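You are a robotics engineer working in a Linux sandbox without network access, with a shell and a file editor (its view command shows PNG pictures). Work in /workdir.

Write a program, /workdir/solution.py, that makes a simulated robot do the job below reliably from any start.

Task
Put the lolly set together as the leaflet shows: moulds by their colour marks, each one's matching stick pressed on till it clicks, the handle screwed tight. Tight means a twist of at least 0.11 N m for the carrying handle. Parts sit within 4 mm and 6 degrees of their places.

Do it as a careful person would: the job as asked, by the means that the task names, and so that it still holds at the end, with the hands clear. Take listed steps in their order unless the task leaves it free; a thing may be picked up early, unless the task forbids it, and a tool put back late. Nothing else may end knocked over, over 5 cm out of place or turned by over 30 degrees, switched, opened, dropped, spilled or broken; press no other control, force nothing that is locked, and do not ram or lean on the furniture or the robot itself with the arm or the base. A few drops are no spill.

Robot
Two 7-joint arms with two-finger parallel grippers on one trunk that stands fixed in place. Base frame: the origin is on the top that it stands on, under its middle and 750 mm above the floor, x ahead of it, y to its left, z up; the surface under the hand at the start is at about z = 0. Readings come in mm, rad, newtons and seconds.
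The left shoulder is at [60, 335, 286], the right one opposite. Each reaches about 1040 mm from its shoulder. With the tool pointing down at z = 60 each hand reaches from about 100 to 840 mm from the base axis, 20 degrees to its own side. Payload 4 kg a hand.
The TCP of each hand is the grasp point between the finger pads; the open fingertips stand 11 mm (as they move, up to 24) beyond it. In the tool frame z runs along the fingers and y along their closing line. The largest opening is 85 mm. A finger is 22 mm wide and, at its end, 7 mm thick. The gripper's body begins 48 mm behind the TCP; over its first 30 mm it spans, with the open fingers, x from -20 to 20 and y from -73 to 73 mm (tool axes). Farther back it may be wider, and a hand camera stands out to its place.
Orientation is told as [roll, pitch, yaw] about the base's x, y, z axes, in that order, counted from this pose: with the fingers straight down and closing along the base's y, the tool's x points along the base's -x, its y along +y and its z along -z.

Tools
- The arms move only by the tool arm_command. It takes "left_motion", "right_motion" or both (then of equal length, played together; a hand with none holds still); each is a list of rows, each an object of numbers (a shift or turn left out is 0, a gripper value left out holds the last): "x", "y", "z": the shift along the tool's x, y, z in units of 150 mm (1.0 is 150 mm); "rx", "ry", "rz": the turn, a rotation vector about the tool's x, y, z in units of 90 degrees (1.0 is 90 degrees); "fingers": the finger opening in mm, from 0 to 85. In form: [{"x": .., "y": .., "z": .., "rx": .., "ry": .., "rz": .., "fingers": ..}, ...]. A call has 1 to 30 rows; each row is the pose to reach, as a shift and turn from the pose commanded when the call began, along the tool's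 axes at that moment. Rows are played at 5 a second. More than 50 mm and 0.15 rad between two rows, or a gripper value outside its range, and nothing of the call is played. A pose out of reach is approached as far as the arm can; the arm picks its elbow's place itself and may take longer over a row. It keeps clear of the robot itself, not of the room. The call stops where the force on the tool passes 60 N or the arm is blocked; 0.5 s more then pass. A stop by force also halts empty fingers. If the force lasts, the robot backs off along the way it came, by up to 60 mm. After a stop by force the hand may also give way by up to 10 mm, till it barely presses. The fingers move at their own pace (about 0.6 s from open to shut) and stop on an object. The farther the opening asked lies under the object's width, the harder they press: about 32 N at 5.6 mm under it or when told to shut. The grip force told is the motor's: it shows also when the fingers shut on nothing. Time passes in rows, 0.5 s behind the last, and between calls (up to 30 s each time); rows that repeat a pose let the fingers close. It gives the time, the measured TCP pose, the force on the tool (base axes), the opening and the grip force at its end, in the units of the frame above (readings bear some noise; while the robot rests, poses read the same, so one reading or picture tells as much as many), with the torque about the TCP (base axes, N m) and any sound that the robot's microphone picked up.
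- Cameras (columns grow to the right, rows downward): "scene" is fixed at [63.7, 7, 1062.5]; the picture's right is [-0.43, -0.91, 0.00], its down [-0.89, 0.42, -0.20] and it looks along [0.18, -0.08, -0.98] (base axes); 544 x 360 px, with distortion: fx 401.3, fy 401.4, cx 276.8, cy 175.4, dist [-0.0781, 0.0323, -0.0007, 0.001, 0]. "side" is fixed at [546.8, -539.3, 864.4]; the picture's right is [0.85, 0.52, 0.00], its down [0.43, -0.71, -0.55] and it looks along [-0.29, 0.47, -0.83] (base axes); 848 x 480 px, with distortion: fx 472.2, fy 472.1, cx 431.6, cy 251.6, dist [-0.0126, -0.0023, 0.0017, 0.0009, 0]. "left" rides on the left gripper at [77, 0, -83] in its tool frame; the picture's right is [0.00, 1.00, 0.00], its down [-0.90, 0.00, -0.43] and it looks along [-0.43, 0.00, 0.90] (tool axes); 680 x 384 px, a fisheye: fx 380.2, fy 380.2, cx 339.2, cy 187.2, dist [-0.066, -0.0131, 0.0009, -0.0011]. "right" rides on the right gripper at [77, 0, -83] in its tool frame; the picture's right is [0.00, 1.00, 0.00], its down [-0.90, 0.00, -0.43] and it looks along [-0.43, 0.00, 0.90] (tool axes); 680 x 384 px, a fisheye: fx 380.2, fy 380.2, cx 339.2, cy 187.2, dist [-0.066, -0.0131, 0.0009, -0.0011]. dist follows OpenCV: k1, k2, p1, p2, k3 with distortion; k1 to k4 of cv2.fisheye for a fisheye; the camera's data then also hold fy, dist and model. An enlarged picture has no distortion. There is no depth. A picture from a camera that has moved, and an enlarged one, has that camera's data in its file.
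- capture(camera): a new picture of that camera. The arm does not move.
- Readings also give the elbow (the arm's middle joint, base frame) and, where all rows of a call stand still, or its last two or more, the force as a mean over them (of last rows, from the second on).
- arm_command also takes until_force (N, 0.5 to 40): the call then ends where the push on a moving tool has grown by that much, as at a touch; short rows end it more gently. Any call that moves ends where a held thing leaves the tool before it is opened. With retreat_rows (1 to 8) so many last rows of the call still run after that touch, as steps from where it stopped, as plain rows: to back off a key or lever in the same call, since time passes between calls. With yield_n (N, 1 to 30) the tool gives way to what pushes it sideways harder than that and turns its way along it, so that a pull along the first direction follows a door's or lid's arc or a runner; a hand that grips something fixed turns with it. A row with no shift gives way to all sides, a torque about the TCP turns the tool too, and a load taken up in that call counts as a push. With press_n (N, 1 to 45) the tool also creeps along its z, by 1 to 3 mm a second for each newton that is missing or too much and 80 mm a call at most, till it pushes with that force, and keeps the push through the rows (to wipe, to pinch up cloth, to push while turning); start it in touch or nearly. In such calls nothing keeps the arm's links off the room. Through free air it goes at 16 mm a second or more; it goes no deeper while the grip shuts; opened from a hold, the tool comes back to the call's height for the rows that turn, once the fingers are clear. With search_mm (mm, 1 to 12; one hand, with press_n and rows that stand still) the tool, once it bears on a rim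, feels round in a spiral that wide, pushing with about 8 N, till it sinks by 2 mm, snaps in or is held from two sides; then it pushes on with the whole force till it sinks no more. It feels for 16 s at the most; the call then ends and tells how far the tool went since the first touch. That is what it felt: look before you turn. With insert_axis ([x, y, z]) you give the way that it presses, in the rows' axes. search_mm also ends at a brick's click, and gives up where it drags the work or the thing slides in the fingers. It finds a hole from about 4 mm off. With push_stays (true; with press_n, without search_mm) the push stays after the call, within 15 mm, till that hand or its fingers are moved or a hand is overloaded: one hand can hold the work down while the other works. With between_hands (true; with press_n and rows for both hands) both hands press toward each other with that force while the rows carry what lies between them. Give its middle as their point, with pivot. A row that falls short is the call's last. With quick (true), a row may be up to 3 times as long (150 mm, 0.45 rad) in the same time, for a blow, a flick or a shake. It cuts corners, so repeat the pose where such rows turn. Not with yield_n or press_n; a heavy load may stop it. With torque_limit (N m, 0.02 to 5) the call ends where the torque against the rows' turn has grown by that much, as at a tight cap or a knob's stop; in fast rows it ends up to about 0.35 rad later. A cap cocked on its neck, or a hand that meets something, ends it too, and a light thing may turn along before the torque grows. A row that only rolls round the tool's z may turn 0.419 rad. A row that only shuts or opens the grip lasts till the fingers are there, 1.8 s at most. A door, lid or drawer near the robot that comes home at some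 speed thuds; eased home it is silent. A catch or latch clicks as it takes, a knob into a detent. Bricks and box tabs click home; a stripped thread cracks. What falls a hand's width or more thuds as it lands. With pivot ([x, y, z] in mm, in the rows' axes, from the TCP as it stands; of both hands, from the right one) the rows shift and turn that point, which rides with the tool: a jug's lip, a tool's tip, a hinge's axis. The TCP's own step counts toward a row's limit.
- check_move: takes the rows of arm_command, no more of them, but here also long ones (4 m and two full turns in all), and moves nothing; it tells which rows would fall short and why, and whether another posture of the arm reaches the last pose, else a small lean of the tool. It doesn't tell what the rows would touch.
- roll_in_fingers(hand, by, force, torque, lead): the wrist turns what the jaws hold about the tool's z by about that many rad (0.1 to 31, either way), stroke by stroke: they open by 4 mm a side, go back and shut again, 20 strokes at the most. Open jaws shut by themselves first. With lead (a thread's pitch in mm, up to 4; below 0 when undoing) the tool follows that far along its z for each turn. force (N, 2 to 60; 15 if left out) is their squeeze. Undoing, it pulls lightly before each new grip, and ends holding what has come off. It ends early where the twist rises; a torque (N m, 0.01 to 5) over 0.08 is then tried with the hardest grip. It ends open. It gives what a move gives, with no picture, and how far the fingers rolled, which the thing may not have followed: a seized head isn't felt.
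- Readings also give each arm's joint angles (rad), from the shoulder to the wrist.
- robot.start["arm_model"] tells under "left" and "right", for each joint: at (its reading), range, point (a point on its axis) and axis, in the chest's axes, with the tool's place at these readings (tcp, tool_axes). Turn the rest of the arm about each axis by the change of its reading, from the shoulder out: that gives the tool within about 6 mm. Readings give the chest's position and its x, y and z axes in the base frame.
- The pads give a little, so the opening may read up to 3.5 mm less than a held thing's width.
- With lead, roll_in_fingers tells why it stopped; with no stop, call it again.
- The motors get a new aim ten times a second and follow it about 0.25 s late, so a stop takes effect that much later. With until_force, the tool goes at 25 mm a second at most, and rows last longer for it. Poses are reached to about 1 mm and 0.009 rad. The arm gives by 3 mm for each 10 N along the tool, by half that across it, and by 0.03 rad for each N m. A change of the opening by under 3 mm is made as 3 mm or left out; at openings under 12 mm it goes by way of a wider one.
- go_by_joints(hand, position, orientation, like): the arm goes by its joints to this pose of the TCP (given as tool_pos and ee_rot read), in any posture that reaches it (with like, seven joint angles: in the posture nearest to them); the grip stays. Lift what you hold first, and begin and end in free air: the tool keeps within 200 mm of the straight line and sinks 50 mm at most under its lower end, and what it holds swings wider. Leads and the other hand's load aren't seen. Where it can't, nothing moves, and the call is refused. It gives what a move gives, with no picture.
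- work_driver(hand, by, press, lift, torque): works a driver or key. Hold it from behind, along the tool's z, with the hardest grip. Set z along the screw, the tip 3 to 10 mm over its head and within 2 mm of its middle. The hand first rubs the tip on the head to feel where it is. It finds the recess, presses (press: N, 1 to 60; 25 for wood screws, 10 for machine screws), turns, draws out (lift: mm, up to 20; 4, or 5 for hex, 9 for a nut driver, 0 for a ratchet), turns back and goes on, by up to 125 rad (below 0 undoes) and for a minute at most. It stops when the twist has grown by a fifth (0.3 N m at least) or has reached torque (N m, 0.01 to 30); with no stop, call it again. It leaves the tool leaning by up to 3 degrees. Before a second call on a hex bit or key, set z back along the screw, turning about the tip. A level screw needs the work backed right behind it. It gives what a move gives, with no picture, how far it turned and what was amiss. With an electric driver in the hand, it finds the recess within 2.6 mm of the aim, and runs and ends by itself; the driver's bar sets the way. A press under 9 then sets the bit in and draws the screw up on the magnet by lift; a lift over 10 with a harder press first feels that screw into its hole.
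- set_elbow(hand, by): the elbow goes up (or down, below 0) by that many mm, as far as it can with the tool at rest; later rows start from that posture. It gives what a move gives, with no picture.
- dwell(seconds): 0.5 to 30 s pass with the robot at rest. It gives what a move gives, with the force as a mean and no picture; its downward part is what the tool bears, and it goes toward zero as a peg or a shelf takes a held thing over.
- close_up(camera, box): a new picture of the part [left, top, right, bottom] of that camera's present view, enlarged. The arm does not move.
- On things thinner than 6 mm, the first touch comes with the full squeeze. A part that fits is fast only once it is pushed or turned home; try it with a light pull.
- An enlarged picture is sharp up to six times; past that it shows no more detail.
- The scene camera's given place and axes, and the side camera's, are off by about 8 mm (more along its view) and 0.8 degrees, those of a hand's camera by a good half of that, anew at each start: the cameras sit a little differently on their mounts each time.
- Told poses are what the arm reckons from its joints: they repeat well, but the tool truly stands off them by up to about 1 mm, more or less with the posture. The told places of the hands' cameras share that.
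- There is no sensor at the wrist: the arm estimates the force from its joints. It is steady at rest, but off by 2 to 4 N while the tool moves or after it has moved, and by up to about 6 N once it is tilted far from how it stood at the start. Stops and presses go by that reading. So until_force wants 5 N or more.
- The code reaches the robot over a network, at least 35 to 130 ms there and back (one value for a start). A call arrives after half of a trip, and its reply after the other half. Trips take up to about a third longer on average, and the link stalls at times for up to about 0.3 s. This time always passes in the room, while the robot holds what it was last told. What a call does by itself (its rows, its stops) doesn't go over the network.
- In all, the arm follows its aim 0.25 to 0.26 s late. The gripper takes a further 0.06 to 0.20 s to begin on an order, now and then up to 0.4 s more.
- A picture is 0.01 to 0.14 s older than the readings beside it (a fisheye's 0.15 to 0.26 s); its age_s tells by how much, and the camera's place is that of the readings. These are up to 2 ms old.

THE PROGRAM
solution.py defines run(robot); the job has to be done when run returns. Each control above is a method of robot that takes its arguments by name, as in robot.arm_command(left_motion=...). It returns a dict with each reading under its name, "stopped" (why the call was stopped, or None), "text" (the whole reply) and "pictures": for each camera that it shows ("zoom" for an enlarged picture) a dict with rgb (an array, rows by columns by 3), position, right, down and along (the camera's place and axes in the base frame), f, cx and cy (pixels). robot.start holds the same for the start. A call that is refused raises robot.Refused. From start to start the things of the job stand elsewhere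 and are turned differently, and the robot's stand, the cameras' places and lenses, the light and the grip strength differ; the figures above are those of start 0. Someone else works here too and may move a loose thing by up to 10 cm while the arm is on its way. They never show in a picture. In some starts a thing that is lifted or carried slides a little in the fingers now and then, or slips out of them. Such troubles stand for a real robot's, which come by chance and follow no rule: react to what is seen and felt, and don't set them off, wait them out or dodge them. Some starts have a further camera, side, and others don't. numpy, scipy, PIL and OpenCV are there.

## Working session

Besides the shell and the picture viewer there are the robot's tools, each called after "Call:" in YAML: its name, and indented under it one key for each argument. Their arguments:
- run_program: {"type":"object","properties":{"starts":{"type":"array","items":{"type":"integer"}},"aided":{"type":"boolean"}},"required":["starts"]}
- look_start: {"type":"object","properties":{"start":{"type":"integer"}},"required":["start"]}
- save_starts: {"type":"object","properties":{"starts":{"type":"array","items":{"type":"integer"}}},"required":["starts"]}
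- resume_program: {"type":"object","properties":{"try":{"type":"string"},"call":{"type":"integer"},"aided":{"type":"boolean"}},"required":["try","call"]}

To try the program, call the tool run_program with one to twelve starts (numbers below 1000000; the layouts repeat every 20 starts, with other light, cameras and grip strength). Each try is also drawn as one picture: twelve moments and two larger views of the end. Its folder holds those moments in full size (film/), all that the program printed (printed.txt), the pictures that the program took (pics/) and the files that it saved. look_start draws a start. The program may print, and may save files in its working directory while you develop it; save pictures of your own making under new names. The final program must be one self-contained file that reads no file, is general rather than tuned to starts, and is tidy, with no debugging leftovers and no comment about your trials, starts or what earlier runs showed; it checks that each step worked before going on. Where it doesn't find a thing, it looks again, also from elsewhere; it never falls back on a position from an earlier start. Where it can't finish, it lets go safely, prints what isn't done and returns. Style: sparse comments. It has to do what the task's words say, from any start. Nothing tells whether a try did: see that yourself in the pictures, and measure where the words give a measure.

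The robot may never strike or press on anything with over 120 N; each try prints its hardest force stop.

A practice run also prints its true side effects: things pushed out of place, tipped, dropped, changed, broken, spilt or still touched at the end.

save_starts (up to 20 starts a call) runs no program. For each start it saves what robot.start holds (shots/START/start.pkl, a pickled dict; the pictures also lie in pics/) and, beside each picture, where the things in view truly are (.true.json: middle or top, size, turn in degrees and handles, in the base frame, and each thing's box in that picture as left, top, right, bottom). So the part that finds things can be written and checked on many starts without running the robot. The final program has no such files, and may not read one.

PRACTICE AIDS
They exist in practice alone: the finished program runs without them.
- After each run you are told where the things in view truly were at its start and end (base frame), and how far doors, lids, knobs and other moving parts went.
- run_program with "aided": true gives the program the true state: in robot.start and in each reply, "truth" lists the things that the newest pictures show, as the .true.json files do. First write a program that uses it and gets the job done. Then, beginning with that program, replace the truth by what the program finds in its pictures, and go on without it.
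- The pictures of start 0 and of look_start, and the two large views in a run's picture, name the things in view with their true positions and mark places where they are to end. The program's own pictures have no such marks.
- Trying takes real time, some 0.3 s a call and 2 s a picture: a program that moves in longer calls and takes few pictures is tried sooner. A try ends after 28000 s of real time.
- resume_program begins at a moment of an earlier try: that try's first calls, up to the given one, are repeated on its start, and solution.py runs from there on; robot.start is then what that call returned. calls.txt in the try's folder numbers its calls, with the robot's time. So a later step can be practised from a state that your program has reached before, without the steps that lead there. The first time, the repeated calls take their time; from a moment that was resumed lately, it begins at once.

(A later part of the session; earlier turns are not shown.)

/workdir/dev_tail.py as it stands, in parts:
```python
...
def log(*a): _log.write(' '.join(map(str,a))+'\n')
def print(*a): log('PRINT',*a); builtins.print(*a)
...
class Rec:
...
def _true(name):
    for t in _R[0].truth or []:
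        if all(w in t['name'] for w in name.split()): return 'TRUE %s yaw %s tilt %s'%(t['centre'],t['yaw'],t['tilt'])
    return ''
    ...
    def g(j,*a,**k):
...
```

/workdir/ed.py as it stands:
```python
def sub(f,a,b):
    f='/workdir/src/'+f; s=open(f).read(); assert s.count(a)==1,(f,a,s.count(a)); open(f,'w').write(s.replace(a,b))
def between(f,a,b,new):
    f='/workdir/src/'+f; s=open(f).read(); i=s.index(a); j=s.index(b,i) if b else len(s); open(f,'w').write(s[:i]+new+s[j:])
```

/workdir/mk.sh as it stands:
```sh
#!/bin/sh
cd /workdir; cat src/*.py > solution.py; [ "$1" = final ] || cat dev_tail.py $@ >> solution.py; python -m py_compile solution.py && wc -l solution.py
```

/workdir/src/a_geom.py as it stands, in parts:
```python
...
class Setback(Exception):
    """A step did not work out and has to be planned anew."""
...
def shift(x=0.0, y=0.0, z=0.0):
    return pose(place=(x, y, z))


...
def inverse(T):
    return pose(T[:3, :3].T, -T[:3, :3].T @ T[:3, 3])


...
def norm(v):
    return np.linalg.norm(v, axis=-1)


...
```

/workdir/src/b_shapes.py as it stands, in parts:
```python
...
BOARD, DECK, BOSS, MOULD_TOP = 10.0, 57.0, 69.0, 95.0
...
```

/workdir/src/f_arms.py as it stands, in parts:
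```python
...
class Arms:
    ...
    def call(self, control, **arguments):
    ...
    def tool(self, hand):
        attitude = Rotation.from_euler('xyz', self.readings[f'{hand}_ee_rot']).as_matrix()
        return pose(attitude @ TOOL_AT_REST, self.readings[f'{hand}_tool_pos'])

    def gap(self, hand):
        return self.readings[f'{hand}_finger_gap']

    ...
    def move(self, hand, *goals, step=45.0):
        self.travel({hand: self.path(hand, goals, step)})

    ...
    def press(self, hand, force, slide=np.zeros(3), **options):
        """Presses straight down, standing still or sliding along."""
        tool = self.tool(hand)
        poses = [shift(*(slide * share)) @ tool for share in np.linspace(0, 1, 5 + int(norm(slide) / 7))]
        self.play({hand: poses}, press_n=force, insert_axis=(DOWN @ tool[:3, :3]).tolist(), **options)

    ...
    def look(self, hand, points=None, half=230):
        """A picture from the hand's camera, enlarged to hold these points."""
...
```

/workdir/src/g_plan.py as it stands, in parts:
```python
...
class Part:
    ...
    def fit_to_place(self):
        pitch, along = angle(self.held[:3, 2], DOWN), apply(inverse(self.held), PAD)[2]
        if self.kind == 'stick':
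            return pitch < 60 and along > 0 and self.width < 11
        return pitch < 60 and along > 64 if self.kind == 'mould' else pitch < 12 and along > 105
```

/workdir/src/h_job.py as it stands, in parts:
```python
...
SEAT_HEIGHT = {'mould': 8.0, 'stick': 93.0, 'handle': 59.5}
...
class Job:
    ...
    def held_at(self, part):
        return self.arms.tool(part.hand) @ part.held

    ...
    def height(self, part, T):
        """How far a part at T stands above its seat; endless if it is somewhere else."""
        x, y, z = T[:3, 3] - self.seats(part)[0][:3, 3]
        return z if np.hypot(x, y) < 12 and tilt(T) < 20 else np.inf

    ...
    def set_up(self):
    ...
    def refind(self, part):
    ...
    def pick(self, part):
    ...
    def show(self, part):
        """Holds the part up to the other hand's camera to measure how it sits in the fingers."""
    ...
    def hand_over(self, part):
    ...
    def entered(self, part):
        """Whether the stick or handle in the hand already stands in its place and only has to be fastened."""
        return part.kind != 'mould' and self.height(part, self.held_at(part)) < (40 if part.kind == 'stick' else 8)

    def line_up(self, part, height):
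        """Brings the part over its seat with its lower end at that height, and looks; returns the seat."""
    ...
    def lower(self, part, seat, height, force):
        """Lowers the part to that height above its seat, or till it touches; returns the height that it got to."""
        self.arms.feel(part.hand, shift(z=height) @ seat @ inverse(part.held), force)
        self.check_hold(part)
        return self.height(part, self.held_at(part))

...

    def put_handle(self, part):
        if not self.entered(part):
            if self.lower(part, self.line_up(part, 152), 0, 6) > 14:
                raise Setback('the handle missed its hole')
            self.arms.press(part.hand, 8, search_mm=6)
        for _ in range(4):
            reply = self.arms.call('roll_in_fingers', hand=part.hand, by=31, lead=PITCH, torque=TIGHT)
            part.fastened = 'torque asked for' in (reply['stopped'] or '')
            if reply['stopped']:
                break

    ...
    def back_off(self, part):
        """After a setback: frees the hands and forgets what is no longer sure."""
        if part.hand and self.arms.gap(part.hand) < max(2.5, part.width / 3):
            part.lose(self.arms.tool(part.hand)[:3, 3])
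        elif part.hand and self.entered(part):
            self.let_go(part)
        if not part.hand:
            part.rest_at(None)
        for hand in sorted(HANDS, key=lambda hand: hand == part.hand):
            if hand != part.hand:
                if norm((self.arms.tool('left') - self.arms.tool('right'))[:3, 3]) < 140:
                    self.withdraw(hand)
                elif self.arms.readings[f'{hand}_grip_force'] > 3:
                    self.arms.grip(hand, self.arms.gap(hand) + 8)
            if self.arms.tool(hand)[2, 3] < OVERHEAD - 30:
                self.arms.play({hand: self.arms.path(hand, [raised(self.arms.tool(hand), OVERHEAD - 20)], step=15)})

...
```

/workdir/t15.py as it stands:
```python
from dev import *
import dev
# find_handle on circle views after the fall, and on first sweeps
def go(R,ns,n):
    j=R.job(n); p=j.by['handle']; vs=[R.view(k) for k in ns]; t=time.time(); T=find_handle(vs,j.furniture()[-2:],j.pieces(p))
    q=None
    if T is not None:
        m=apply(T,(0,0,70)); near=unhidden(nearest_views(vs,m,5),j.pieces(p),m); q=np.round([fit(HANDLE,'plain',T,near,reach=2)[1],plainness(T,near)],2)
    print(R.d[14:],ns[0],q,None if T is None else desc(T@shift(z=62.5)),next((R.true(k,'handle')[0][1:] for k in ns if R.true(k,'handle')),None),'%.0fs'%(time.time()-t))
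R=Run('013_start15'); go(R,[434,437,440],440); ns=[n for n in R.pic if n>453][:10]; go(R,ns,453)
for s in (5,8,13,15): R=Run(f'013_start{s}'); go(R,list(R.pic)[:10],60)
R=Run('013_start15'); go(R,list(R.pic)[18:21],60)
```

Call:
run_program:
  starts: [2]
  aided: true

```text
start 2: the program crashed; ended at 199 s after 114 calls; force stops 0; side effects: none; picture: runs/014_start2/film.png
truly, at the start (base frame, mm): lolly stand middle [298.0, 107.0, 35.0], turned -91.0 degrees; red lolly mould middle [305.0, -223.0, 53.0], turned -90.0 degrees; orange lolly mould middle [365.0, -282.0, 53.0], turned 146.0 degrees; yellow lolly mould middle [399.0, 416.0, 53.0], turned -115.0 degrees; green lolly mould middle [283.0, 312.0, 53.0], turned -136.0 degrees; blue lolly mould middle [283.0, -57.0, 43.0], turned -53.0 degrees; purple lolly mould middle [314.0, 397.0, 53.0], turned -95.0 degrees; red lolly stick middle [215.0, 334.0, 75.0], turned -95.0 degrees; orange lolly stick middle [222.0, 406.0, 75.0], turned -95.0 degrees; yellow lolly stick middle [212.0, -223.0, 75.0], turned -90.0 degrees; green lolly stick middle [212.0, -295.0, 75.0], turned -90.0 degrees; blue lolly stick middle [228.0, 477.0, 75.0], turned -95.0 degrees; purple lolly stick middle [212.0, -151.0, 75.0], turned -90.0 degrees; carrying handle middle [418.0, -190.0, 16.0], turned 3.0 degrees; lid middle [550.0, 390.0, 201.0], turned -78.0 degrees; almond drink carton middle [550.0, 390.0, 102.0], turned -78.0 degrees
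truly, at the end (base frame, mm): lolly stand middle [297.0, 106.0, 35.0], turned -91.0 degrees; red lolly mould middle [305.0, -223.0, 53.0], turned -90.0 degrees; orange lolly mould middle [365.0, -282.0, 53.0], turned 146.0 degrees; yellow lolly mould middle [399.0, 416.0, 53.0], turned -115.0 degrees; green lolly mould middle [283.0, 312.0, 53.0], turned -136.0 degrees; blue lolly mould middle [283.0, -57.0, 43.0], turned -53.0 degrees; purple lolly mould middle [314.0, 397.0, 53.0], turned -95.0 degrees; red lolly stick middle [215.0, 334.0, 75.0], turned -95.0 degrees; orange lolly stick middle [222.0, 406.0, 75.0], turned -95.0 degrees; yellow lolly stick middle [212.0, -223.0, 75.0], turned -90.0 degrees; green lolly stick middle [212.0, -295.0, 75.0], turned -90.0 degrees; blue lolly stick middle [228.0, 477.0, 75.0], turned -95.0 degrees; purple lolly stick middle [212.0, -151.0, 75.0], turned -90.0 degrees; carrying handle middle [384.0, 25.0, 42.0], turned 30.0 degrees; lolly leaflet middle [585.0, 82.0, 133.0], turned -89.0 degrees; drying board middle [297.0, -223.0, 38.0], turned -90.0 degrees
Traceback (most recent call last):
  File "solution.py", line 1673, in run
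    try: _run(_R[0])
         ~~~~^^^^^^^
  File "solution.py", line 1680, in _run
    s=j.line_up(p,100); s=s@shift(*off); a.move(p.hand,shift(z=30)@s@inverse(p.held))
  File "solution.py", line 1474, in line_up
    self.reach(hand, goal)
    ~~~~~~~~~~^^^^^^^^^^^^
  File "solution.py", line 1166, in reach
    self.go(hand, goal, fingers, then)
    ~~~~~~~^^^^^^^^^^^^^^^^^^^^^^^^^^^
  File "solution.py", line 1154, in go
    self.arms.travel({hand: self.arms.path(hand, stops, step=30 if part else 45)}, fingers)
    ~~~~~~~~~~~~~~~~^^^^^^^^^^^^^^^^^^^^^^^^^^^^^^^^^^^^^^^^^^^^^^^^^^^^^^^^^^^^^^^^^^^^^^^
  File "solution.py", line 765, in travel
    stopped = self.play(paths, fingers)
  File "solution.py", line 744, in play
    reply = self.call('arm_command', **motions, **options)
  File "solution.py", line 711, in call
    raise Setback('a part slipped out of the fingers')
<run_path>.Setback: a part slipped out of the fingers
```

```bash
cd /workdir && grep 'OFF\|AFTER\|searc=\|show\|Error' runs/014_start2/log.txt | sed 's/inser=.*searc=6//; s/stopped in row//; s/\.0\b//g' | cut -c1-260 | head -36
```

```text
   show   q0.97 [396.2 -71.3 165.8] yaw -76.1 tilt 90.1 d[-0.4  1.3  0.8] r[-0.  -0.1 -0.1] TRUE [396, -70, 166] yaw -75 tilt 90 
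   show   q0.98 [408.7 -51.2 180.4] yaw 0.5 tilt 0.4 d[-2.2  0.8  0.6] r[-0.   0.5 -0.1] TRUE [409, -50, 181] yaw 1 tilt 0 
OFF (0, 0) h 5.3 TRUE [297, 107, 128] yaw 0 tilt 0
#102 t183 left_=5 press=8  [298, 105.8, 194.5] F[-1, 0, 5] g30.9/32 STOP  5 (left hand): it sank and bears again, or is held from two sides the left tool went since the first touch: [-0.3, -0.7, 0]
AFTER h 5.2 TRUE [297, 106, 128] yaw -1 tilt 0 TRUE [297, 106, 35] yaw -91 tilt 0
   show   q0.98 [408.7 -50.7 180.6] yaw 0.3 tilt 0.7 d[-0.3 -0.3 -0.2] r[-0.   0.  -0.1] TRUE [409, -50, 181] yaw 0 tilt 0 
```

```bash
cd /workdir && cat > x_hoff.py <<'E'
def _run(robot):
    j=Job(robot); j.set_up(); p=j.parts[-1]; a=j.arms
    offs=[(1.5,0),(0,3),(-4,0),(0,-5),(6,0),(0,10),(0,0)]
    for _ in range(14):
      try:
        if not offs: break
        if not p.hand:
            if p.pose is None: j.refind(p)
            j.pick(p); j.show(p)
            while not p.fit_to_place(): j.hand_over(p); j.show(p)
        off=offs[0]
        s=j.line_up(p,100); s=s@shift(*off); a.move(p.hand,shift(z=30)@s@inverse(p.held))
        h=j.lower(p,s,0,6); a.look(p.hand); log('OFF',off,'h %.1f'%h,_true('handle'))
        a.press(p.hand,8,search_mm=6); a.look(p.hand); log('AFTER h %.1f'%j.height(p,j.held_at(p)),_true('handle'),_true('stand')); offs.pop(0)
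        a.move(p.hand,shift(z=40)@a.tool(p.hand),step=10)
      except Setback as e: print(e); j.back_off(p)
E
./mk.sh x_hoff.py
```

```text
1691 solution.py
```

Call:
run_program:
  starts: [4]
  aided: true

```text
start 4: the program ran to its end; ended at 322 s after 173 calls; force stops 0; side effects: lolly handle is still touched; picture: runs/015_start4/film.png
truly, at the start (base frame, mm): lolly stand middle [287.0, -58.0, 35.0], turned -89.0 degrees; red lolly mould middle [307.0, -376.0, 53.0], turned -87.0 degrees; orange lolly mould middle [331.0, -443.0, 53.0], turned -96.0 degrees; yellow lolly mould middle [380.0, 410.0, 43.0], turned -11.0 degrees; green lolly mould middle [332.0, 151.0, 53.0], turned 45.0 degrees; blue lolly mould middle [343.0, -314.0, 53.0], turned 122.0 degrees; purple lolly mould middle [322.0, 250.0, 53.0], turned -92.0 degrees; red lolly stick middle [226.0, 182.0, 75.0], turned -92.0 degrees; orange lolly stick middle [229.0, 254.0, 75.0], turned -92.0 degrees; yellow lolly stick middle [214.0, -381.0, 75.0], turned -87.0 degrees; green lolly stick middle [218.0, -453.0, 75.0], turned -87.0 degrees; blue lolly stick middle [231.0, 326.0, 75.0], turned -92.0 degrees; purple lolly stick middle [210.0, -309.0, 75.0], turned -87.0 degrees; carrying handle middle [415.0, -157.0, 11.0], turned 61.0 degrees; lid middle [550.0, 240.0, 201.0], turned -78.0 degrees; almond drink carton middle [550.0, 240.0, 102.0], turned -78.0 degrees
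truly, at the end (base frame, mm): lolly stand middle [283.0, -50.0, 35.0], turned -86.0 degrees; red lolly mould middle [307.0, -376.0, 53.0], turned -87.0 degrees; orange lolly mould middle [331.0, -443.0, 53.0], turned -96.0 degrees; yellow lolly mould middle [380.0, 410.0, 43.0], turned -11.0 degrees; green lolly mould middle [332.0, 151.0, 53.0], turned 45.0 degrees; blue lolly mould middle [343.0, -314.0, 53.0], turned 122.0 degrees; purple lolly mould middle [322.0, 250.0, 53.0], turned -92.0 degrees; red lolly stick middle [226.0, 182.0, 75.0], turned -92.0 degrees; orange lolly stick middle [229.0, 254.0, 75.0], turned -92.0 degrees; yellow lolly stick middle [214.0, -381.0, 75.0], turned -87.0 degrees; green lolly stick middle [218.0, -453.0, 75.0], turned -87.0 degrees; blue lolly stick middle [231.0, 326.0, 75.0], turned -92.0 degrees; purple lolly stick middle [210.0, -309.0, 75.0], turned -87.0 degrees; carrying handle middle [286.0, -53.0, 169.0], turned 64.0 degrees; lolly leaflet middle [577.0, -60.0, 133.0], turned -92.0 degrees; drying board middle [299.0, -377.0, 38.0], turned -87.0 degrees
```

```bash
cd /workdir && grep 'OFF\|AFTER\|searc=\|Error' runs/015_start4/log.txt | sed 's/inser=.*searc=6//; s/stopped in row//; s/\.0\b//g; s/tool went since the first touch//' | cut -c1-230 | head -24
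```

```text
OFF (1.5, 0) h 5.8 TRUE [287, -58, 128] yaw 61 tilt 0
#99 t190 left_=5 press=8  [288.3, -55.9, 193.2] F[1, 11, 11] g30.8/32  the left : [-0.4, 1.2, 0]
AFTER h 5.8 TRUE [287, -56, 128] yaw 64 tilt 0 TRUE [287, -56, 35] yaw -88 tilt 0
OFF (0, 3) h 6.2 TRUE [283, -59, 128] yaw 63 tilt 0
#111 t208 left_=5 press=8  [285.4, -58, 193.3] F[1, -5, -2] g30.8/33 STOP  5 (left hand): it sank and bears again, or is held from two sides the left : [1, 0.4, -0.2]
AFTER h 5.7 TRUE [284, -59, 128] yaw 63 tilt 0 TRUE [284, -59, 35] yaw -87 tilt 0
OFF (-4, 0) h 9.7 TRUE [281, -60, 132] yaw 64 tilt 0
#123 t234 left_=5 press=8  [284, -55.6, 192.8] F[1, 1, 1] g30.8/33 STOP  5 (left hand): it sank and bears again, or is held from two sides the left : [1.5, 3.9, -4.3]
AFTER h 5.4 TRUE [283, -56, 128] yaw 63 tilt 0 TRUE [283, -56, 35] yaw -87 tilt 0
OFF (0, -5) h 9.8 TRUE [287, -59, 132] yaw 63 tilt 1
#135 t258 left_=5 press=8  [283.2, -55.8, 192.6] F[-1, 3, 0] g30.8/33 STOP  5 (left hand): it sank and bears again, or is held from two sides the left : [-5.1, 2.5, -4.1]
AFTER h 5.5 TRUE [282, -57, 128] yaw 63 tilt 0 TRUE [282, -57, 35] yaw -87 tilt 0
OFF (6, 0) h 9.8 TRUE [283, -49, 132] yaw 63 tilt 0
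#147 t285 left_=5 press=8  [283.4, -54.5, 195.8] F[2, 1, 7] g30.8/33  the left : [-1.5, -6.1, -0.6]
AFTER h 9.1 TRUE [283, -56, 131] yaw 64 tilt 2 TRUE [281, -55, 35] yaw -87 tilt 0
OFF (0, 10) h 9.2 TRUE [271, -49, 132] yaw 64 tilt 0
#159 t301 left_=5 press=8  [267.8, -46, 183.7] F[0, 1, 0] g30.8/33 STOP  5 (left hand): it sank and bears again, or is held from two sides the left : [-4.9, 2.5, -12]
AFTER h inf TRUE [267, -46, 120] yaw 63 tilt 0 TRUE [281, -55, 35] yaw -87 tilt 0
OFF (0, 0) h 5.7 TRUE [281, -55, 128] yaw 63 tilt 0
#171 t320 left_=5 press=8  [287.6, -51.2, 192.2] F[-1, 3, -1] g30.8/32 STOP  5 (left hand): it sank and bears again, or is held from two sides the left : [5.3, 3, 0.2]
AFTER h 5.8 TRUE [286, -52, 128] yaw 64 tilt 0 TRUE [286, -52, 35] yaw -86 tilt 0
```

```bash
cd /workdir && python - <<'E'
from ed import *
f='h_job.py'
between(f,'    def put_handle','        for _ in range(4):\n            reply','''    def find_hole(self, part):
        """Sets the handle into its hole, where it stands deeper than on the boss beside it."""
        seat = self.line_up(part, 152)
        beside = shift(*(9 * self.stand[:3, 1])) @ seat
        rim = self.lower(part, beside, 0, 6) if self.lower(part, beside, 22, 8) < 25 else np.inf
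        if abs(SEAT_HEIGHT['handle'] + rim - BOSS) > 4:
            raise Setback('the handle missed the boss')
        self.arms.move(part.hand, *(shift(z=rim + 5) @ T @ inverse(part.held) for T in (beside, seat)), step=3)
        if rim - self.lower(part, seat, rim - 9, 6) < 2:
            self.arms.press(part.hand, 8, search_mm=6)
        if not 2 <= rim - self.height(part, self.held_at(part)) < 7:
            raise Setback('the handle missed its hole')

    def put_handle(self, part):
        if not self.entered(part):
            self.find_hole(part)
''')
sub(f,"elif part.hand and self.entered(part):","elif part.hand and part.kind == 'stick' and self.entered(part):")
E
cat > x_chaos.py <<'E'
_P={'mould':.35,'stick':.6,'handle':.8}; _MAXD=1
_pl=Arms.play; _st={'key':None,'left':1e9,'n':{}}
_ji=Job.__init__
def _ji2(j,r):
    _ji(j,r); _J[0]=j; _st['rng']=np.random.default_rng(int(r.start['pictures']['left']['rgb'].sum()))
Job.__init__=_ji2
def _pl2(a,paths,fingers=None,**o):
    j=_J[0]; p=next((p for p in j.parts if p.hand in paths),None)
    if p is None or 'press_n' in o or fingers is not None: return _pl(a,paths,fingers,**o)
    if _st['key']!=(p.name,_st['n'].get(p.name,0)):
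        _st['key']=(p.name,_st['n'].get(p.name,0)); g=_st['rng']
        _st['left']=g.uniform(20,900 if p.kind=='handle' else 520) if g.random()<_P[p.kind] and _st['key'][1]<_MAXD else 1e9
    h=p.hand; P=paths[h]; d=np.cumsum(norm(np.diff([a.tool(h)[:3,3]]+[T[:3,3] for T in P],axis=0)))
    if d[-1]<_st['left']: _st['left']-=d[-1]; return _pl(a,paths,fingers,**o)
    k=int(np.searchsorted(d,_st['left']))
    if k>12:
        r=_pl(a,{h:P[:k-6]},None,**o); P=P[k-6:]; k=6
        if r: return r
    rows=a.rows(h,(P+P[-1:]*3)[:k+3])
    for r in rows[k:]: r['fingers']=a.gap(h)+16
    _st['n'][p.name]=_st['key'][1]+1
    a.call('arm_command',**{h+'_motion':rows},**o); log('DROP',p.name,a.tool(h)[:3,3]); _pl(a,{h:[a.tool(h)]*2},0)
    raise Setback('test drop of '+p.name)
Arms.play=_pl2
E
./mk.sh x_chaos.py
```

```text
1710 solution.py
```

Call:
run_program:
  starts: [10,12,14,16]
  aided: true

```text
start 10: the program ran to its end; ended at 2083 s after 1273 calls; force stops 0; side effects: none; picture: runs/016_start10/film.png
truly, at the start (base frame, mm): lolly stand middle [299.0, -90.0, 35.0], turned -99.0 degrees; red lolly mould middle [313.0, -415.0, 53.0], turned -90.0 degrees; orange lolly mould middle [364.0, -565.0, 43.0], turned 19.0 degrees; yellow lolly mould middle [362.0, 341.0, 53.0], turned 80.0 degrees; green lolly mould middle [288.0, 125.0, 53.0], turned 140.0 degrees; blue lolly mould middle [316.0, -356.0, 53.0], turned -170.0 degrees; purple lolly mould middle [313.0, 235.0, 53.0], turned -93.0 degrees; red lolly stick middle [216.0, 168.0, 75.0], turned -93.0 degrees; orange lolly stick middle [220.0, 239.0, 75.0], turned -93.0 degrees; yellow lolly stick middle [220.0, -415.0, 75.0], turned -90.0 degrees; green lolly stick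 middle [220.0, -487.0, 75.0], turned -90.0 degrees; blue lolly stick middle [223.0, 311.0, 75.0], turned -93.0 degrees; purple lolly stick middle [220.0, -343.0, 75.0], turned -90.0 degrees; carrying handle middle [416.0, -375.0, 20.0], turned 38.0 degrees; lid middle [550.0, 190.0, 201.0], turned -78.0 degrees; almond drink carton middle [550.0, 190.0, 102.0], turned -78.0 degrees
truly, at the end (base frame, mm): lolly stand middle [299.0, -90.0, 35.0], turned -99.0 degrees; red lolly mould middle [341.0, -29.0, 51.0], turned 81.0 degrees; orange lolly mould middle [331.0, -95.0, 51.0], turned -99.0 degrees; yellow lolly mould middle [319.0, -163.0, 51.0], turned 81.0 degrees; green lolly mould middle [407.0, 127.0, 30.0], turned -178.0 degrees; blue lolly mould middle [358.0, -294.0, 21.0], turned 92.0 degrees; purple lolly mould middle [257.0, -152.0, 51.0], turned -99.0 degrees; red lolly stick middle [443.0, 128.0, 31.0], turned 3.0 degrees; orange lolly stick middle [331.0, -95.0, 86.0], turned -99.0 degrees; yellow lolly stick middle [319.0, -162.0, 86.0], turned 81.0 degrees; green lolly stick middle [220.0, -487.0, 75.0], turned -90.0 degrees; blue lolly stick middle [224.0, 311.0, 75.0], turned -93.0 degrees; purple lolly stick middle [257.0, -151.0, 86.0], turned -99.0 degrees; carrying handle middle [432.0, -198.0, 11.0], turned 12.0 degrees; lid middle [550.0, 190.0, 201.0], turned -78.0 degrees; lid middle [600.0, 330.0, 109.0], turned -82.0 degrees
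test drop of yellow mould
test drop of orange mould
the orange mould is no longer where it was
the orange mould is no longer where it was
the orange mould is no longer where it was
the orange mould is no longer where it was
the orange mould is no longer where it was
test drop of red mould
test drop of purple mould
the blue mould is no longer where it was
the arm did not get through: out of reach
the left arm cannot get there
the left arm cannot get there
the left arm cannot get there
the left arm cannot get there
the left arm cannot get there
the left arm cannot get there
the left arm cannot get there
the left arm cannot get there
the left arm cannot get there
the left arm cannot get there
the left arm cannot get there
the left arm cannot get there
the left arm cannot get there
the left arm cannot get there
the left arm cannot get there
the left arm cannot get there
the blue mould is no longer where it was
the left arm cannot get there
the left arm cannot get there
the left arm cannot get there
the left arm cannot get there
the left arm cannot get there
the left arm cannot get there
the left arm cannot get there
the left arm cannot get there
the left arm cannot get there
the left arm cannot get there
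test drop of red stick
there is no way to get at the red stick
the red stick is no longer where it was
there is no way to get at the red stick
there is no way to get at the red stick
there is no way to get at the red stick
there is no way to get at the red stick
the left arm cannot get there
test drop of handle
the left arm cannot get there
the left arm cannot get there
the left arm cannot get there
the left arm cannot get there
the left arm cannot get there
the left arm cannot get there
the left arm cannot get there
the left arm cannot get there
the fingers did not get hold of the handle
the left arm cannot get there
the left arm cannot get there
the left arm cannot get there
the left arm cannot get there
Not done: blue mould, green mould, red stick, blue stick, green stick, handle

start 12: the program ran to its end; ended at 2151 s after 1219 calls; force stops 0; side effects: none; picture: runs/016_start12/film.png
truly, at the start (base frame, mm): lolly stand middle [287.0, 5.0, 35.0], turned -74.0 degrees; red lolly mould middle [309.0, -320.0, 53.0], turned -87.0 degrees; orange lolly mould middle [353.0, -371.0, 53.0], turned 178.0 degrees; yellow lolly mould middle [430.0, 350.0, 53.0], turned -174.0 degrees; green lolly mould middle [303.0, 188.0, 53.0], turned -126.0 degrees; blue lolly mould middle [346.0, -168.0, 43.0], turned 140.0 degrees; purple lolly mould middle [322.0, 309.0, 53.0], turned -91.0 degrees; red lolly stick middle [228.0, 239.0, 75.0], turned -91.0 degrees; orange lolly stick middle [229.0, 311.0, 75.0], turned -91.0 degrees; yellow lolly stick middle [216.0, -325.0, 75.0], turned -87.0 degrees; green lolly stick middle [220.0, -397.0, 75.0], turned -87.0 degrees; blue lolly stick middle [231.0, 383.0, 75.0], turned -91.0 degrees;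 purple lolly stick middle [213.0, -253.0, 75.0], turned -87.0 degrees; carrying handle middle [457.0, -163.0, 11.0], turned -5.0 degrees; lid middle [550.0, 290.0, 201.0], turned -78.0 degrees; almond drink carton middle [550.0, 290.0, 102.0], turned -78.0 degrees
truly, at the end (base frame, mm): lolly stand middle [287.0, 5.0, 35.0], turned -74.0 degrees; red lolly mould middle [299.0, 78.0, 54.0], turned -74.0 degrees; orange lolly mould middle [319.0, 14.0, 51.0], turned -74.0 degrees; yellow lolly mould middle [337.0, -50.0, 51.0], turned 106.0 degrees; green lolly mould middle [237.0, 61.0, 51.0], turned -74.0 degrees; blue lolly mould middle [256.0, -4.0, 51.0], turned 106.0 degrees; purple lolly mould middle [275.0, -69.0, 51.0], turned -76.0 degrees; red lolly stick middle [356.0, 147.0, 18.0], turned -123.0 degrees; orange lolly stick middle [319.0, 14.0, 86.0], turned -74.0 degrees; yellow lolly stick middle [337.0, -51.0, 86.0], turned 106.0 degrees; green lolly stick middle [237.0, 61.0, 86.0], turned -74.0 degrees; blue lolly stick middle [256.0, -3.0, 86.0], turned 106.0 degrees; purple lolly stick middle [275.0, -69.0, 86.0], turned 104.0 degrees; carrying handle middle [287.0, 5.0, 122.0], turned -76.0 degrees; lid middle [550.0, 290.0, 201.0], turned -78.0 degrees; almond drink carton middle [550.0, 290.0, 102.0], turned -78.0 degrees
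test drop of yellow mould
test drop of green mould
test drop of yellow stick
test drop of red stick
the red stick missed its mould
the red stick missed its mould
the red stick missed its mould
the red stick missed its mould
the red stick missed its mould
the red stick missed its mould
test drop of purple stick
test drop of green stick
the hand met something on its way down
the right arm cannot get there
the right arm cannot get there
the green stick is no longer where it was
the arm did not get through: out of reach
the arm did not get through: out of reach
the red stick missed its mould
the red stick missed its mould
the red stick missed its mould
the arm did not get through: out of reach
the right arm cannot get there
Not done: red stick

start 14: the program ran to its end; ended at 1231 s after 673 calls; force stops 0; side effects: none; picture: runs/016_start14/film.png
truly, at the start (base frame, mm): lolly stand middle [313.0, 5.0, 35.0], turned -92.0 degrees; red lolly mould middle [313.0, -315.0, 53.0], turned -90.0 degrees; orange lolly mould middle [281.0, -397.0, 53.0], turned -26.0 degrees; yellow lolly mould middle [420.0, 399.0, 53.0], turned -110.0 degrees; green lolly mould middle [311.0, 173.0, 43.0], turned -130.0 degrees; blue lolly mould middle [270.0, -159.0, 43.0], turned -122.0 degrees; purple lolly mould middle [321.0, 323.0, 53.0], turned -88.0 degrees; red lolly stick middle [231.0, 248.0, 75.0], turned -88.0 degrees; orange lolly stick middle [228.0, 320.0, 75.0], turned -88.0 degrees; yellow lolly stick middle [220.0, -315.0, 75.0], turned -90.0 degrees; green lolly stick middle [220.0, -387.0, 75.0], turned -90.0 degrees; blue lolly stick middle [225.0, 392.0, 75.0], turned -88.0 degrees; purple lolly stick middle [220.0, -243.0, 75.0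], turned -90.0 degrees; carrying handle middle [360.0, -216.0, 21.0], turned -177.0 degrees; lid middle [550.0, 290.0, 201.0], turned -78.0 degrees; almond drink carton middle [550.0, 290.0, 102.0], turned -78.0 degrees
truly, at the end (base frame, mm): lolly stand middle [311.0, 5.0, 35.0], turned -93.0 degrees; red lolly mould middle [346.0, 70.0, 51.0], turned 87.0 degrees; orange lolly mould middle [343.0, 4.0, 51.0], turned 88.0 degrees; yellow lolly mould middle [340.0, -64.0, 51.0], turned 88.0 degrees; green lolly mould middle [282.0, 75.0, 51.0], turned -93.0 degrees; blue lolly mould middle [278.0, 7.0, 51.0], turned -93.0 degrees; purple lolly mould middle [276.0, -62.0, 51.0], turned 88.0 degrees; red lolly stick middle [346.0, 70.0, 86.0], turned 87.0 degrees; orange lolly stick middle [343.0, 3.0, 86.0], turned 88.0 degrees; yellow lolly stick middle [-83.0, -52.0, 11.0], turned -115.0 degrees; green lolly stick middle [282.0, 75.0, 86.0], turned 87.0 degrees; blue lolly stick middle [278.0, 7.0, 86.0], turned 88.0 degrees; purple lolly stick middle [276.0, -62.0, 86.0], turned -93.0 degrees; carrying handle middle [311.0, 5.0, 122.0], turned 62.0 degrees; lid middle [550.0, 290.0, 201.0], turned -78.0 degrees; almond drink carton middle [550.0, 290.0, 102.0], turned -78.0 degrees
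test drop of yellow mould
test drop of orange mould
test drop of yellow stick
the left arm cannot get there
the left arm cannot get there
the left arm cannot get there
the left arm cannot get there
the left arm cannot get there
the left arm cannot get there
the left arm cannot get there
the left arm cannot get there
the left arm cannot get there
the left arm cannot get there
test drop of orange stick
test drop of purple stick
the purple stick is not fast yet
test drop of blue stick
the yellow stick is no longer where it was
the yellow stick was not found
the yellow stick is no longer where it was
Not done: yellow stick

start 16: the program ran to its end; ended at 1443 s after 769 calls; force stops 0; side effects: none; picture: runs/016_start16/film.png
truly, at the start (base frame, mm): lolly stand middle [281.0, -64.0, 35.0], turned -81.0 degrees; red lolly mould middle [313.0, -365.0, 53.0], turned -90.0 degrees; orange lolly mould middle [350.0, -512.0, 43.0], turned 164.0 degrees; yellow lolly mould middle [396.0, 331.0, 53.0], turned -22.0 degrees; green lolly mould middle [365.0, 169.0, 53.0], turned 60.0 degrees; blue lolly mould middle [298.0, -284.0, 53.0], turned 7.0 degrees; purple lolly mould middle [319.0, 253.0, 53.0], turned -92.0 degrees; red lolly stick middle [223.0, 184.0, 75.0], turned -92.0 degrees; orange lolly stick middle [226.0, 256.0, 75.0], turned -92.0 degrees; yellow lolly stick middle [220.0, -365.0, 75.0], turned -90.0 degrees; green lolly stick middle [220.0, -437.0, 75.0], turned -90.0 degrees; blue lolly stick middle [228.0, 328.0, 75.0], turned -92.0 degrees; purple lolly stick middle [220.0, -293.0, 75.0], turned -90.0 degrees; carrying handle middle [434.0, -239.0, 16.0], turned 69.0 degrees; lid middle [550.0, 240.0, 201.0],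 turned -78.0 degrees; drying board middle [305.0, -365.0, 38.0], turned -90.0 degrees
truly, at the end (base frame, mm): lolly stand middle [221.0, -110.0, 35.0], turned -83.0 degrees; red lolly mould middle [243.0, -37.0, 51.0], turned 97.0 degrees; orange lolly mould middle [252.0, -105.0, 51.0], turned -84.0 degrees; yellow lolly mould middle [261.0, -173.0, 53.0], turned 102.0 degrees; green lolly mould middle [180.0, -46.0, 51.0], turned -83.0 degrees; blue lolly mould middle [189.0, -114.0, 51.0], turned 98.0 degrees; purple lolly mould middle [197.0, -180.0, 51.0], turned 98.0 degrees; red lolly stick middle [243.0, -38.0, 86.0], turned -83.0 degrees; orange lolly stick middle [252.0, -105.0, 86.0], turned -84.0 degrees; yellow lolly stick middle [262.0, -179.0, 88.0], turned 102.0 degrees; green lolly stick middle [180.0, -45.0, 86.0], turned -83.0 degrees; blue lolly stick middle [189.0, -114.0, 86.0], turned 97.0 degrees; purple lolly stick middle [197.0, -180.0, 86.0], turned -81.0 degrees; carrying handle middle [221.0, -110.0, 122.0], turned 125.0 degrees; lid middle [550.0, 240.0, 201.0], turned -78.0 degrees; lid middle [600.0, 380.0, 109.0], turned -82.0 degrees
test drop of yellow mould
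test drop of purple mould
test drop of purple stick
the purple stick is not fast yet
test drop of blue stick
test drop of green stick
the right arm cannot get there
the right arm cannot get there
the right arm cannot get there
test drop of handle
The lolly set is put together.
```

```bash
cd /workdir && ls && wc -l src/*.py && cat mk.sh && cat lg && cat x_chaos.py && cat dev_tail.py
```

```text
__pycache__
ba.py
ba2.py
bak
base.py
cal0.pkl
cstat.py
dev.py
dev_tail.py
ed.py
exp1.py
exp2.py
exp_head.py
geo.py
lg
mk.sh
mont.py
pics
pk2png.py
pv.py
runs
shots
solution.py
src
start0
t1.py
t10.py
t11.py
t12.py
t13.py
t14.py
t15.py
t2.py
t3.py
t4.py
t5.py
t6.py
t7.py
t8.py
t9.py
truths.py
x_chaos.py
x_drag.py
x_hoff.py
x_off.py
   99 src/a_geom.py
   69 src/b_shapes.py
  170 src/c_vision.py
   52 src/d_stand.py
  249 src/e_find.py
  163 src/f_arms.py
  281 src/g_plan.py
  531 src/h_job.py
 1614 total
#!/bin/sh
cd /workdir; cat src/*.py > solution.py; [ "$1" = final ] || cat dev_tail.py $@ >> solution.py; python -m py_compile solution.py && wc -l solution.py
#!/bin/sh
# lg run from-pattern nlines
grep -m1 -A"$3" -- "$2" /workdir/runs/$1/log.txt | grep -v ' pic ' | sed -e 's/stopped in row//; s/ (\(left\|right\) hand)//; s/  */ /g; s/\.0\b//g' | cut -c1-190
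_P={'mould':.35,'stick':.6,'handle':.8}; _MAXD=1
_pl=Arms.play; _st={'key':None,'left':1e9,'n':{}}
_ji=Job.__init__
def _ji2(j,r):
    _ji(j,r); _J[0]=j; _st['rng']=np.random.default_rng(int(r.start['pictures']['left']['rgb'].sum()))
Job.__init__=_ji2
def _pl2(a,paths,fingers=None,**o):
    j=_J[0]; p=next((p for p in j.parts if p.hand in paths),None)
    if p is None or 'press_n' in o or fingers is not None: return _pl(a,paths,fingers,**o)
    if _st['key']!=(p.name,_st['n'].get(p.name,0)):
        _st['key']=(p.name,_st['n'].get(p.name,0)); g=_st['rng']
        _st['left']=g.uniform(20,900 if p.kind=='handle' else 520) if g.random()<_P[p.kind] and _st['key'][1]<_MAXD else 1e9
    h=p.hand; P=paths[h]; d=np.cumsum(norm(np.diff([a.tool(h)[:3,3]]+[T[:3,3] for T in P],axis=0)))
    if d[-1]<_st['left']: _st['left']-=d[-1]; return _pl(a,paths,fingers,**o)
    k=int(np.searchsorted(d,_st['left']))
    if k>12:
        r=_pl(a,{h:P[:k-6]},None,**o); P=P[k-6:]; k=6
        if r: return r
    rows=a.rows(h,(P+P[-1:]*3)[:k+3])
    for r in rows[k:]: r['fingers']=a.gap(h)+16
    _st['n'][p.name]=_st['key'][1]+1
    a.call('arm_command',**{h+'_motion':rows},**o); log('DROP',p.name,a.tool(h)[:3,3]); _pl(a,{h:[a.tool(h)]*2},0)
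    raise Setback('test drop of '+p.name)
Arms.play=_pl2

# ======== dev only
import pickle,time,traceback,builtins,os,sys
_log=open('log.txt','w',buffering=1)
def log(*a): _log.write(' '.join(map(str,a))+'\n')
def print(*a): log('PRINT',*a); builtins.print(*a)
np.set_printoptions(suppress=True,precision=1,linewidth=200)
def desc(T):
    return 'None' if T is None else '%s yaw %.1f tilt %.1f'%(T[:3,3].round(1),np.degrees(np.arctan2(T[1,0],T[0,0])),tilt(T))
_skip=('tool_pos','ee_rot','contact_force','ft_torque','finger_gap','grip_force','joint angles','elbow','chest','time:','joints allow','mean force','stopped')
class Rec:
    def __init__(s,r): s._r=r; s.start=r.start; s.Refused=r.Refused; s.n=0; s.last=r.start; s.f=open('rec.pkl','wb'); pickle.dump(r.start,s.f); s.truth=None
    def __getattr__(s,name):
        def f(**kw):
            s.n+=1
            try: r=getattr(s._r,name)(**kw)
            except s.Refused as e:
                log('#%d'%s.n,name,'REFUSED',e); pickle.dump((name,kw,str(e)),s.f); s.f.flush(); raise
            q=dict(r); q['pictures']={c:{k:v for k,v in p.items() if k!='rgb'} for c,p in r['pictures'].items()}
            pickle.dump((name,kw,q),s.f); s.f.flush()
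            if name=='close_up':
                log('#%d'%s.n,'pic',kw['camera'][0]); s.truth=r.get('truth')
            elif name=='check_move':
                if 'would fall short' in r['text'] or s.n<32: log('#%d'%s.n,'CHECK',r['text'][:170])
            else:
                s.last=r
                hs=[h for h in HANDS if h+'_motion' in kw or kw.get('hand')==h] or HANDS
                log('#%d'%s.n,'t%.0f'%r['time'],' '.join('%s=%s'%(k[:5],len(v) if k.endswith('motion') else v) for k,v in kw.items()),*['%s F%s g%s/%.0f'%(r[h+'_tool_pos'],np.round(r[h+'_contact_force']).astype(int).tolist(),r[h+'_finger_gap'],r[h+'_grip_force']) for h in hs],'STOP '+str(r['stopped']).split('; the commanded')[0].replace('the force on the tool changed by as much as was asked','touch') if r['stopped'] else '','|'.join(l for l in r['text'].split('\n') if not any(k in l for k in _skip)))
            return r
        return f
_R=[None]; _J=[None]; _F=[0]
def _true(name):
    for t in _R[0].truth or []:
        if all(w in t['name'] for w in name.split()): return 'TRUE %s yaw %s tilt %s'%(t['centre'],t['yaw'],t['tilt'])
    return ''
def _where(j,p):
    T=j.arms.tool(p.hand)@p.held if p.hand else p.pose
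    return 'None' if T is None else desc(T@shift(z={'mould':42.5,'stick':-7,'handle':62.5}[p.kind]))
_fit=fit
def fit(*a,**k):
    r=_fit(*a,**k); _F[0]=r[1]; return r
_sf=open('state.pkl','wb')
def _wrap(name):
    f=getattr(Job,name)
    def g(j,*a,**k):
        p=next((x for x in a if isinstance(x,Part)),None); t=time.process_time(); before=p.held if p is not None and p.hand else None
        if name=='install': log('==',p.name)
        pickle.dump((_R[0].n,name,p and p.name,j.arms.mounts,j.stand,j.colours,j.racks+j.boards,j.clutter if name=='pick' else None,[{k:v for k,v in vars(q).items() if k not in('grips','shape','points')} for q in j.parts]),_sf); _sf.flush()
        r='EXC'
        try:
            r=f(j,*a,**k); return r
        finally:
            if name not in('install','pick'):
                d=''
                if name in('look_in_hand','show') and p.hand: D=shift(z=-12)@p.held@inverse(before)@shift(z=12); d='d%s r%s'%(D[:3,3],np.degrees(rotvec(D)))
                log('  ',name,p.name if p and name=='search' else '',(round(float(r),1) if isinstance(r,float) else r) if isinstance(r,(bool,float,str,np.bool_)) else desc(r) if name=='find_in_seat' else '','q%.2f'%_F[0],_where(j,p) if p else desc(j.stand),d,_true(p.name if p else 'stand') if name!='search' else '','cpu%.0f'%(time.process_time()-t) if time.process_time()-t>2 else '')
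    setattr(Job,name,g)
for _n in('install','pick','search','take_stock','track_stand','look_at','look_in_hand','show','find_in_seat','drag','set_down'): _wrap(_n)
_cg=choose_grip
def choose_grip(part,T,*a):
    r=_cg(part,T,*a)
    if T is part.pose: log('   grip',*(['%.1f %s w%.0f+%.0f lean%.0f z%.0f final%d'%(r[0],r[1],r[2].width,r[3]-r[2].width,angle((T@r[2].pose)[:3,2],DOWN),apply(r[2].pose,(0,0,15))[2],r[2].final)] if r[1] else ['none']))
    return r
_cd=choose_drag
def choose_drag(part,*a):
    t=time.process_time(); r=_cd(part,*a); log('   dragplan %.1f'%r.cost,r.hand,r.slide,desc(part.pose@r.grip.pose) if r.hand else '','cpu%.0f'%(time.process_time()-t)); return r
_run=run
def run(robot):
    _R[0]=Rec(robot)
    try: _run(_R[0])
    except Exception: log(traceback.format_exc()); raise
    finally: log('cpu',time.process_time())
```

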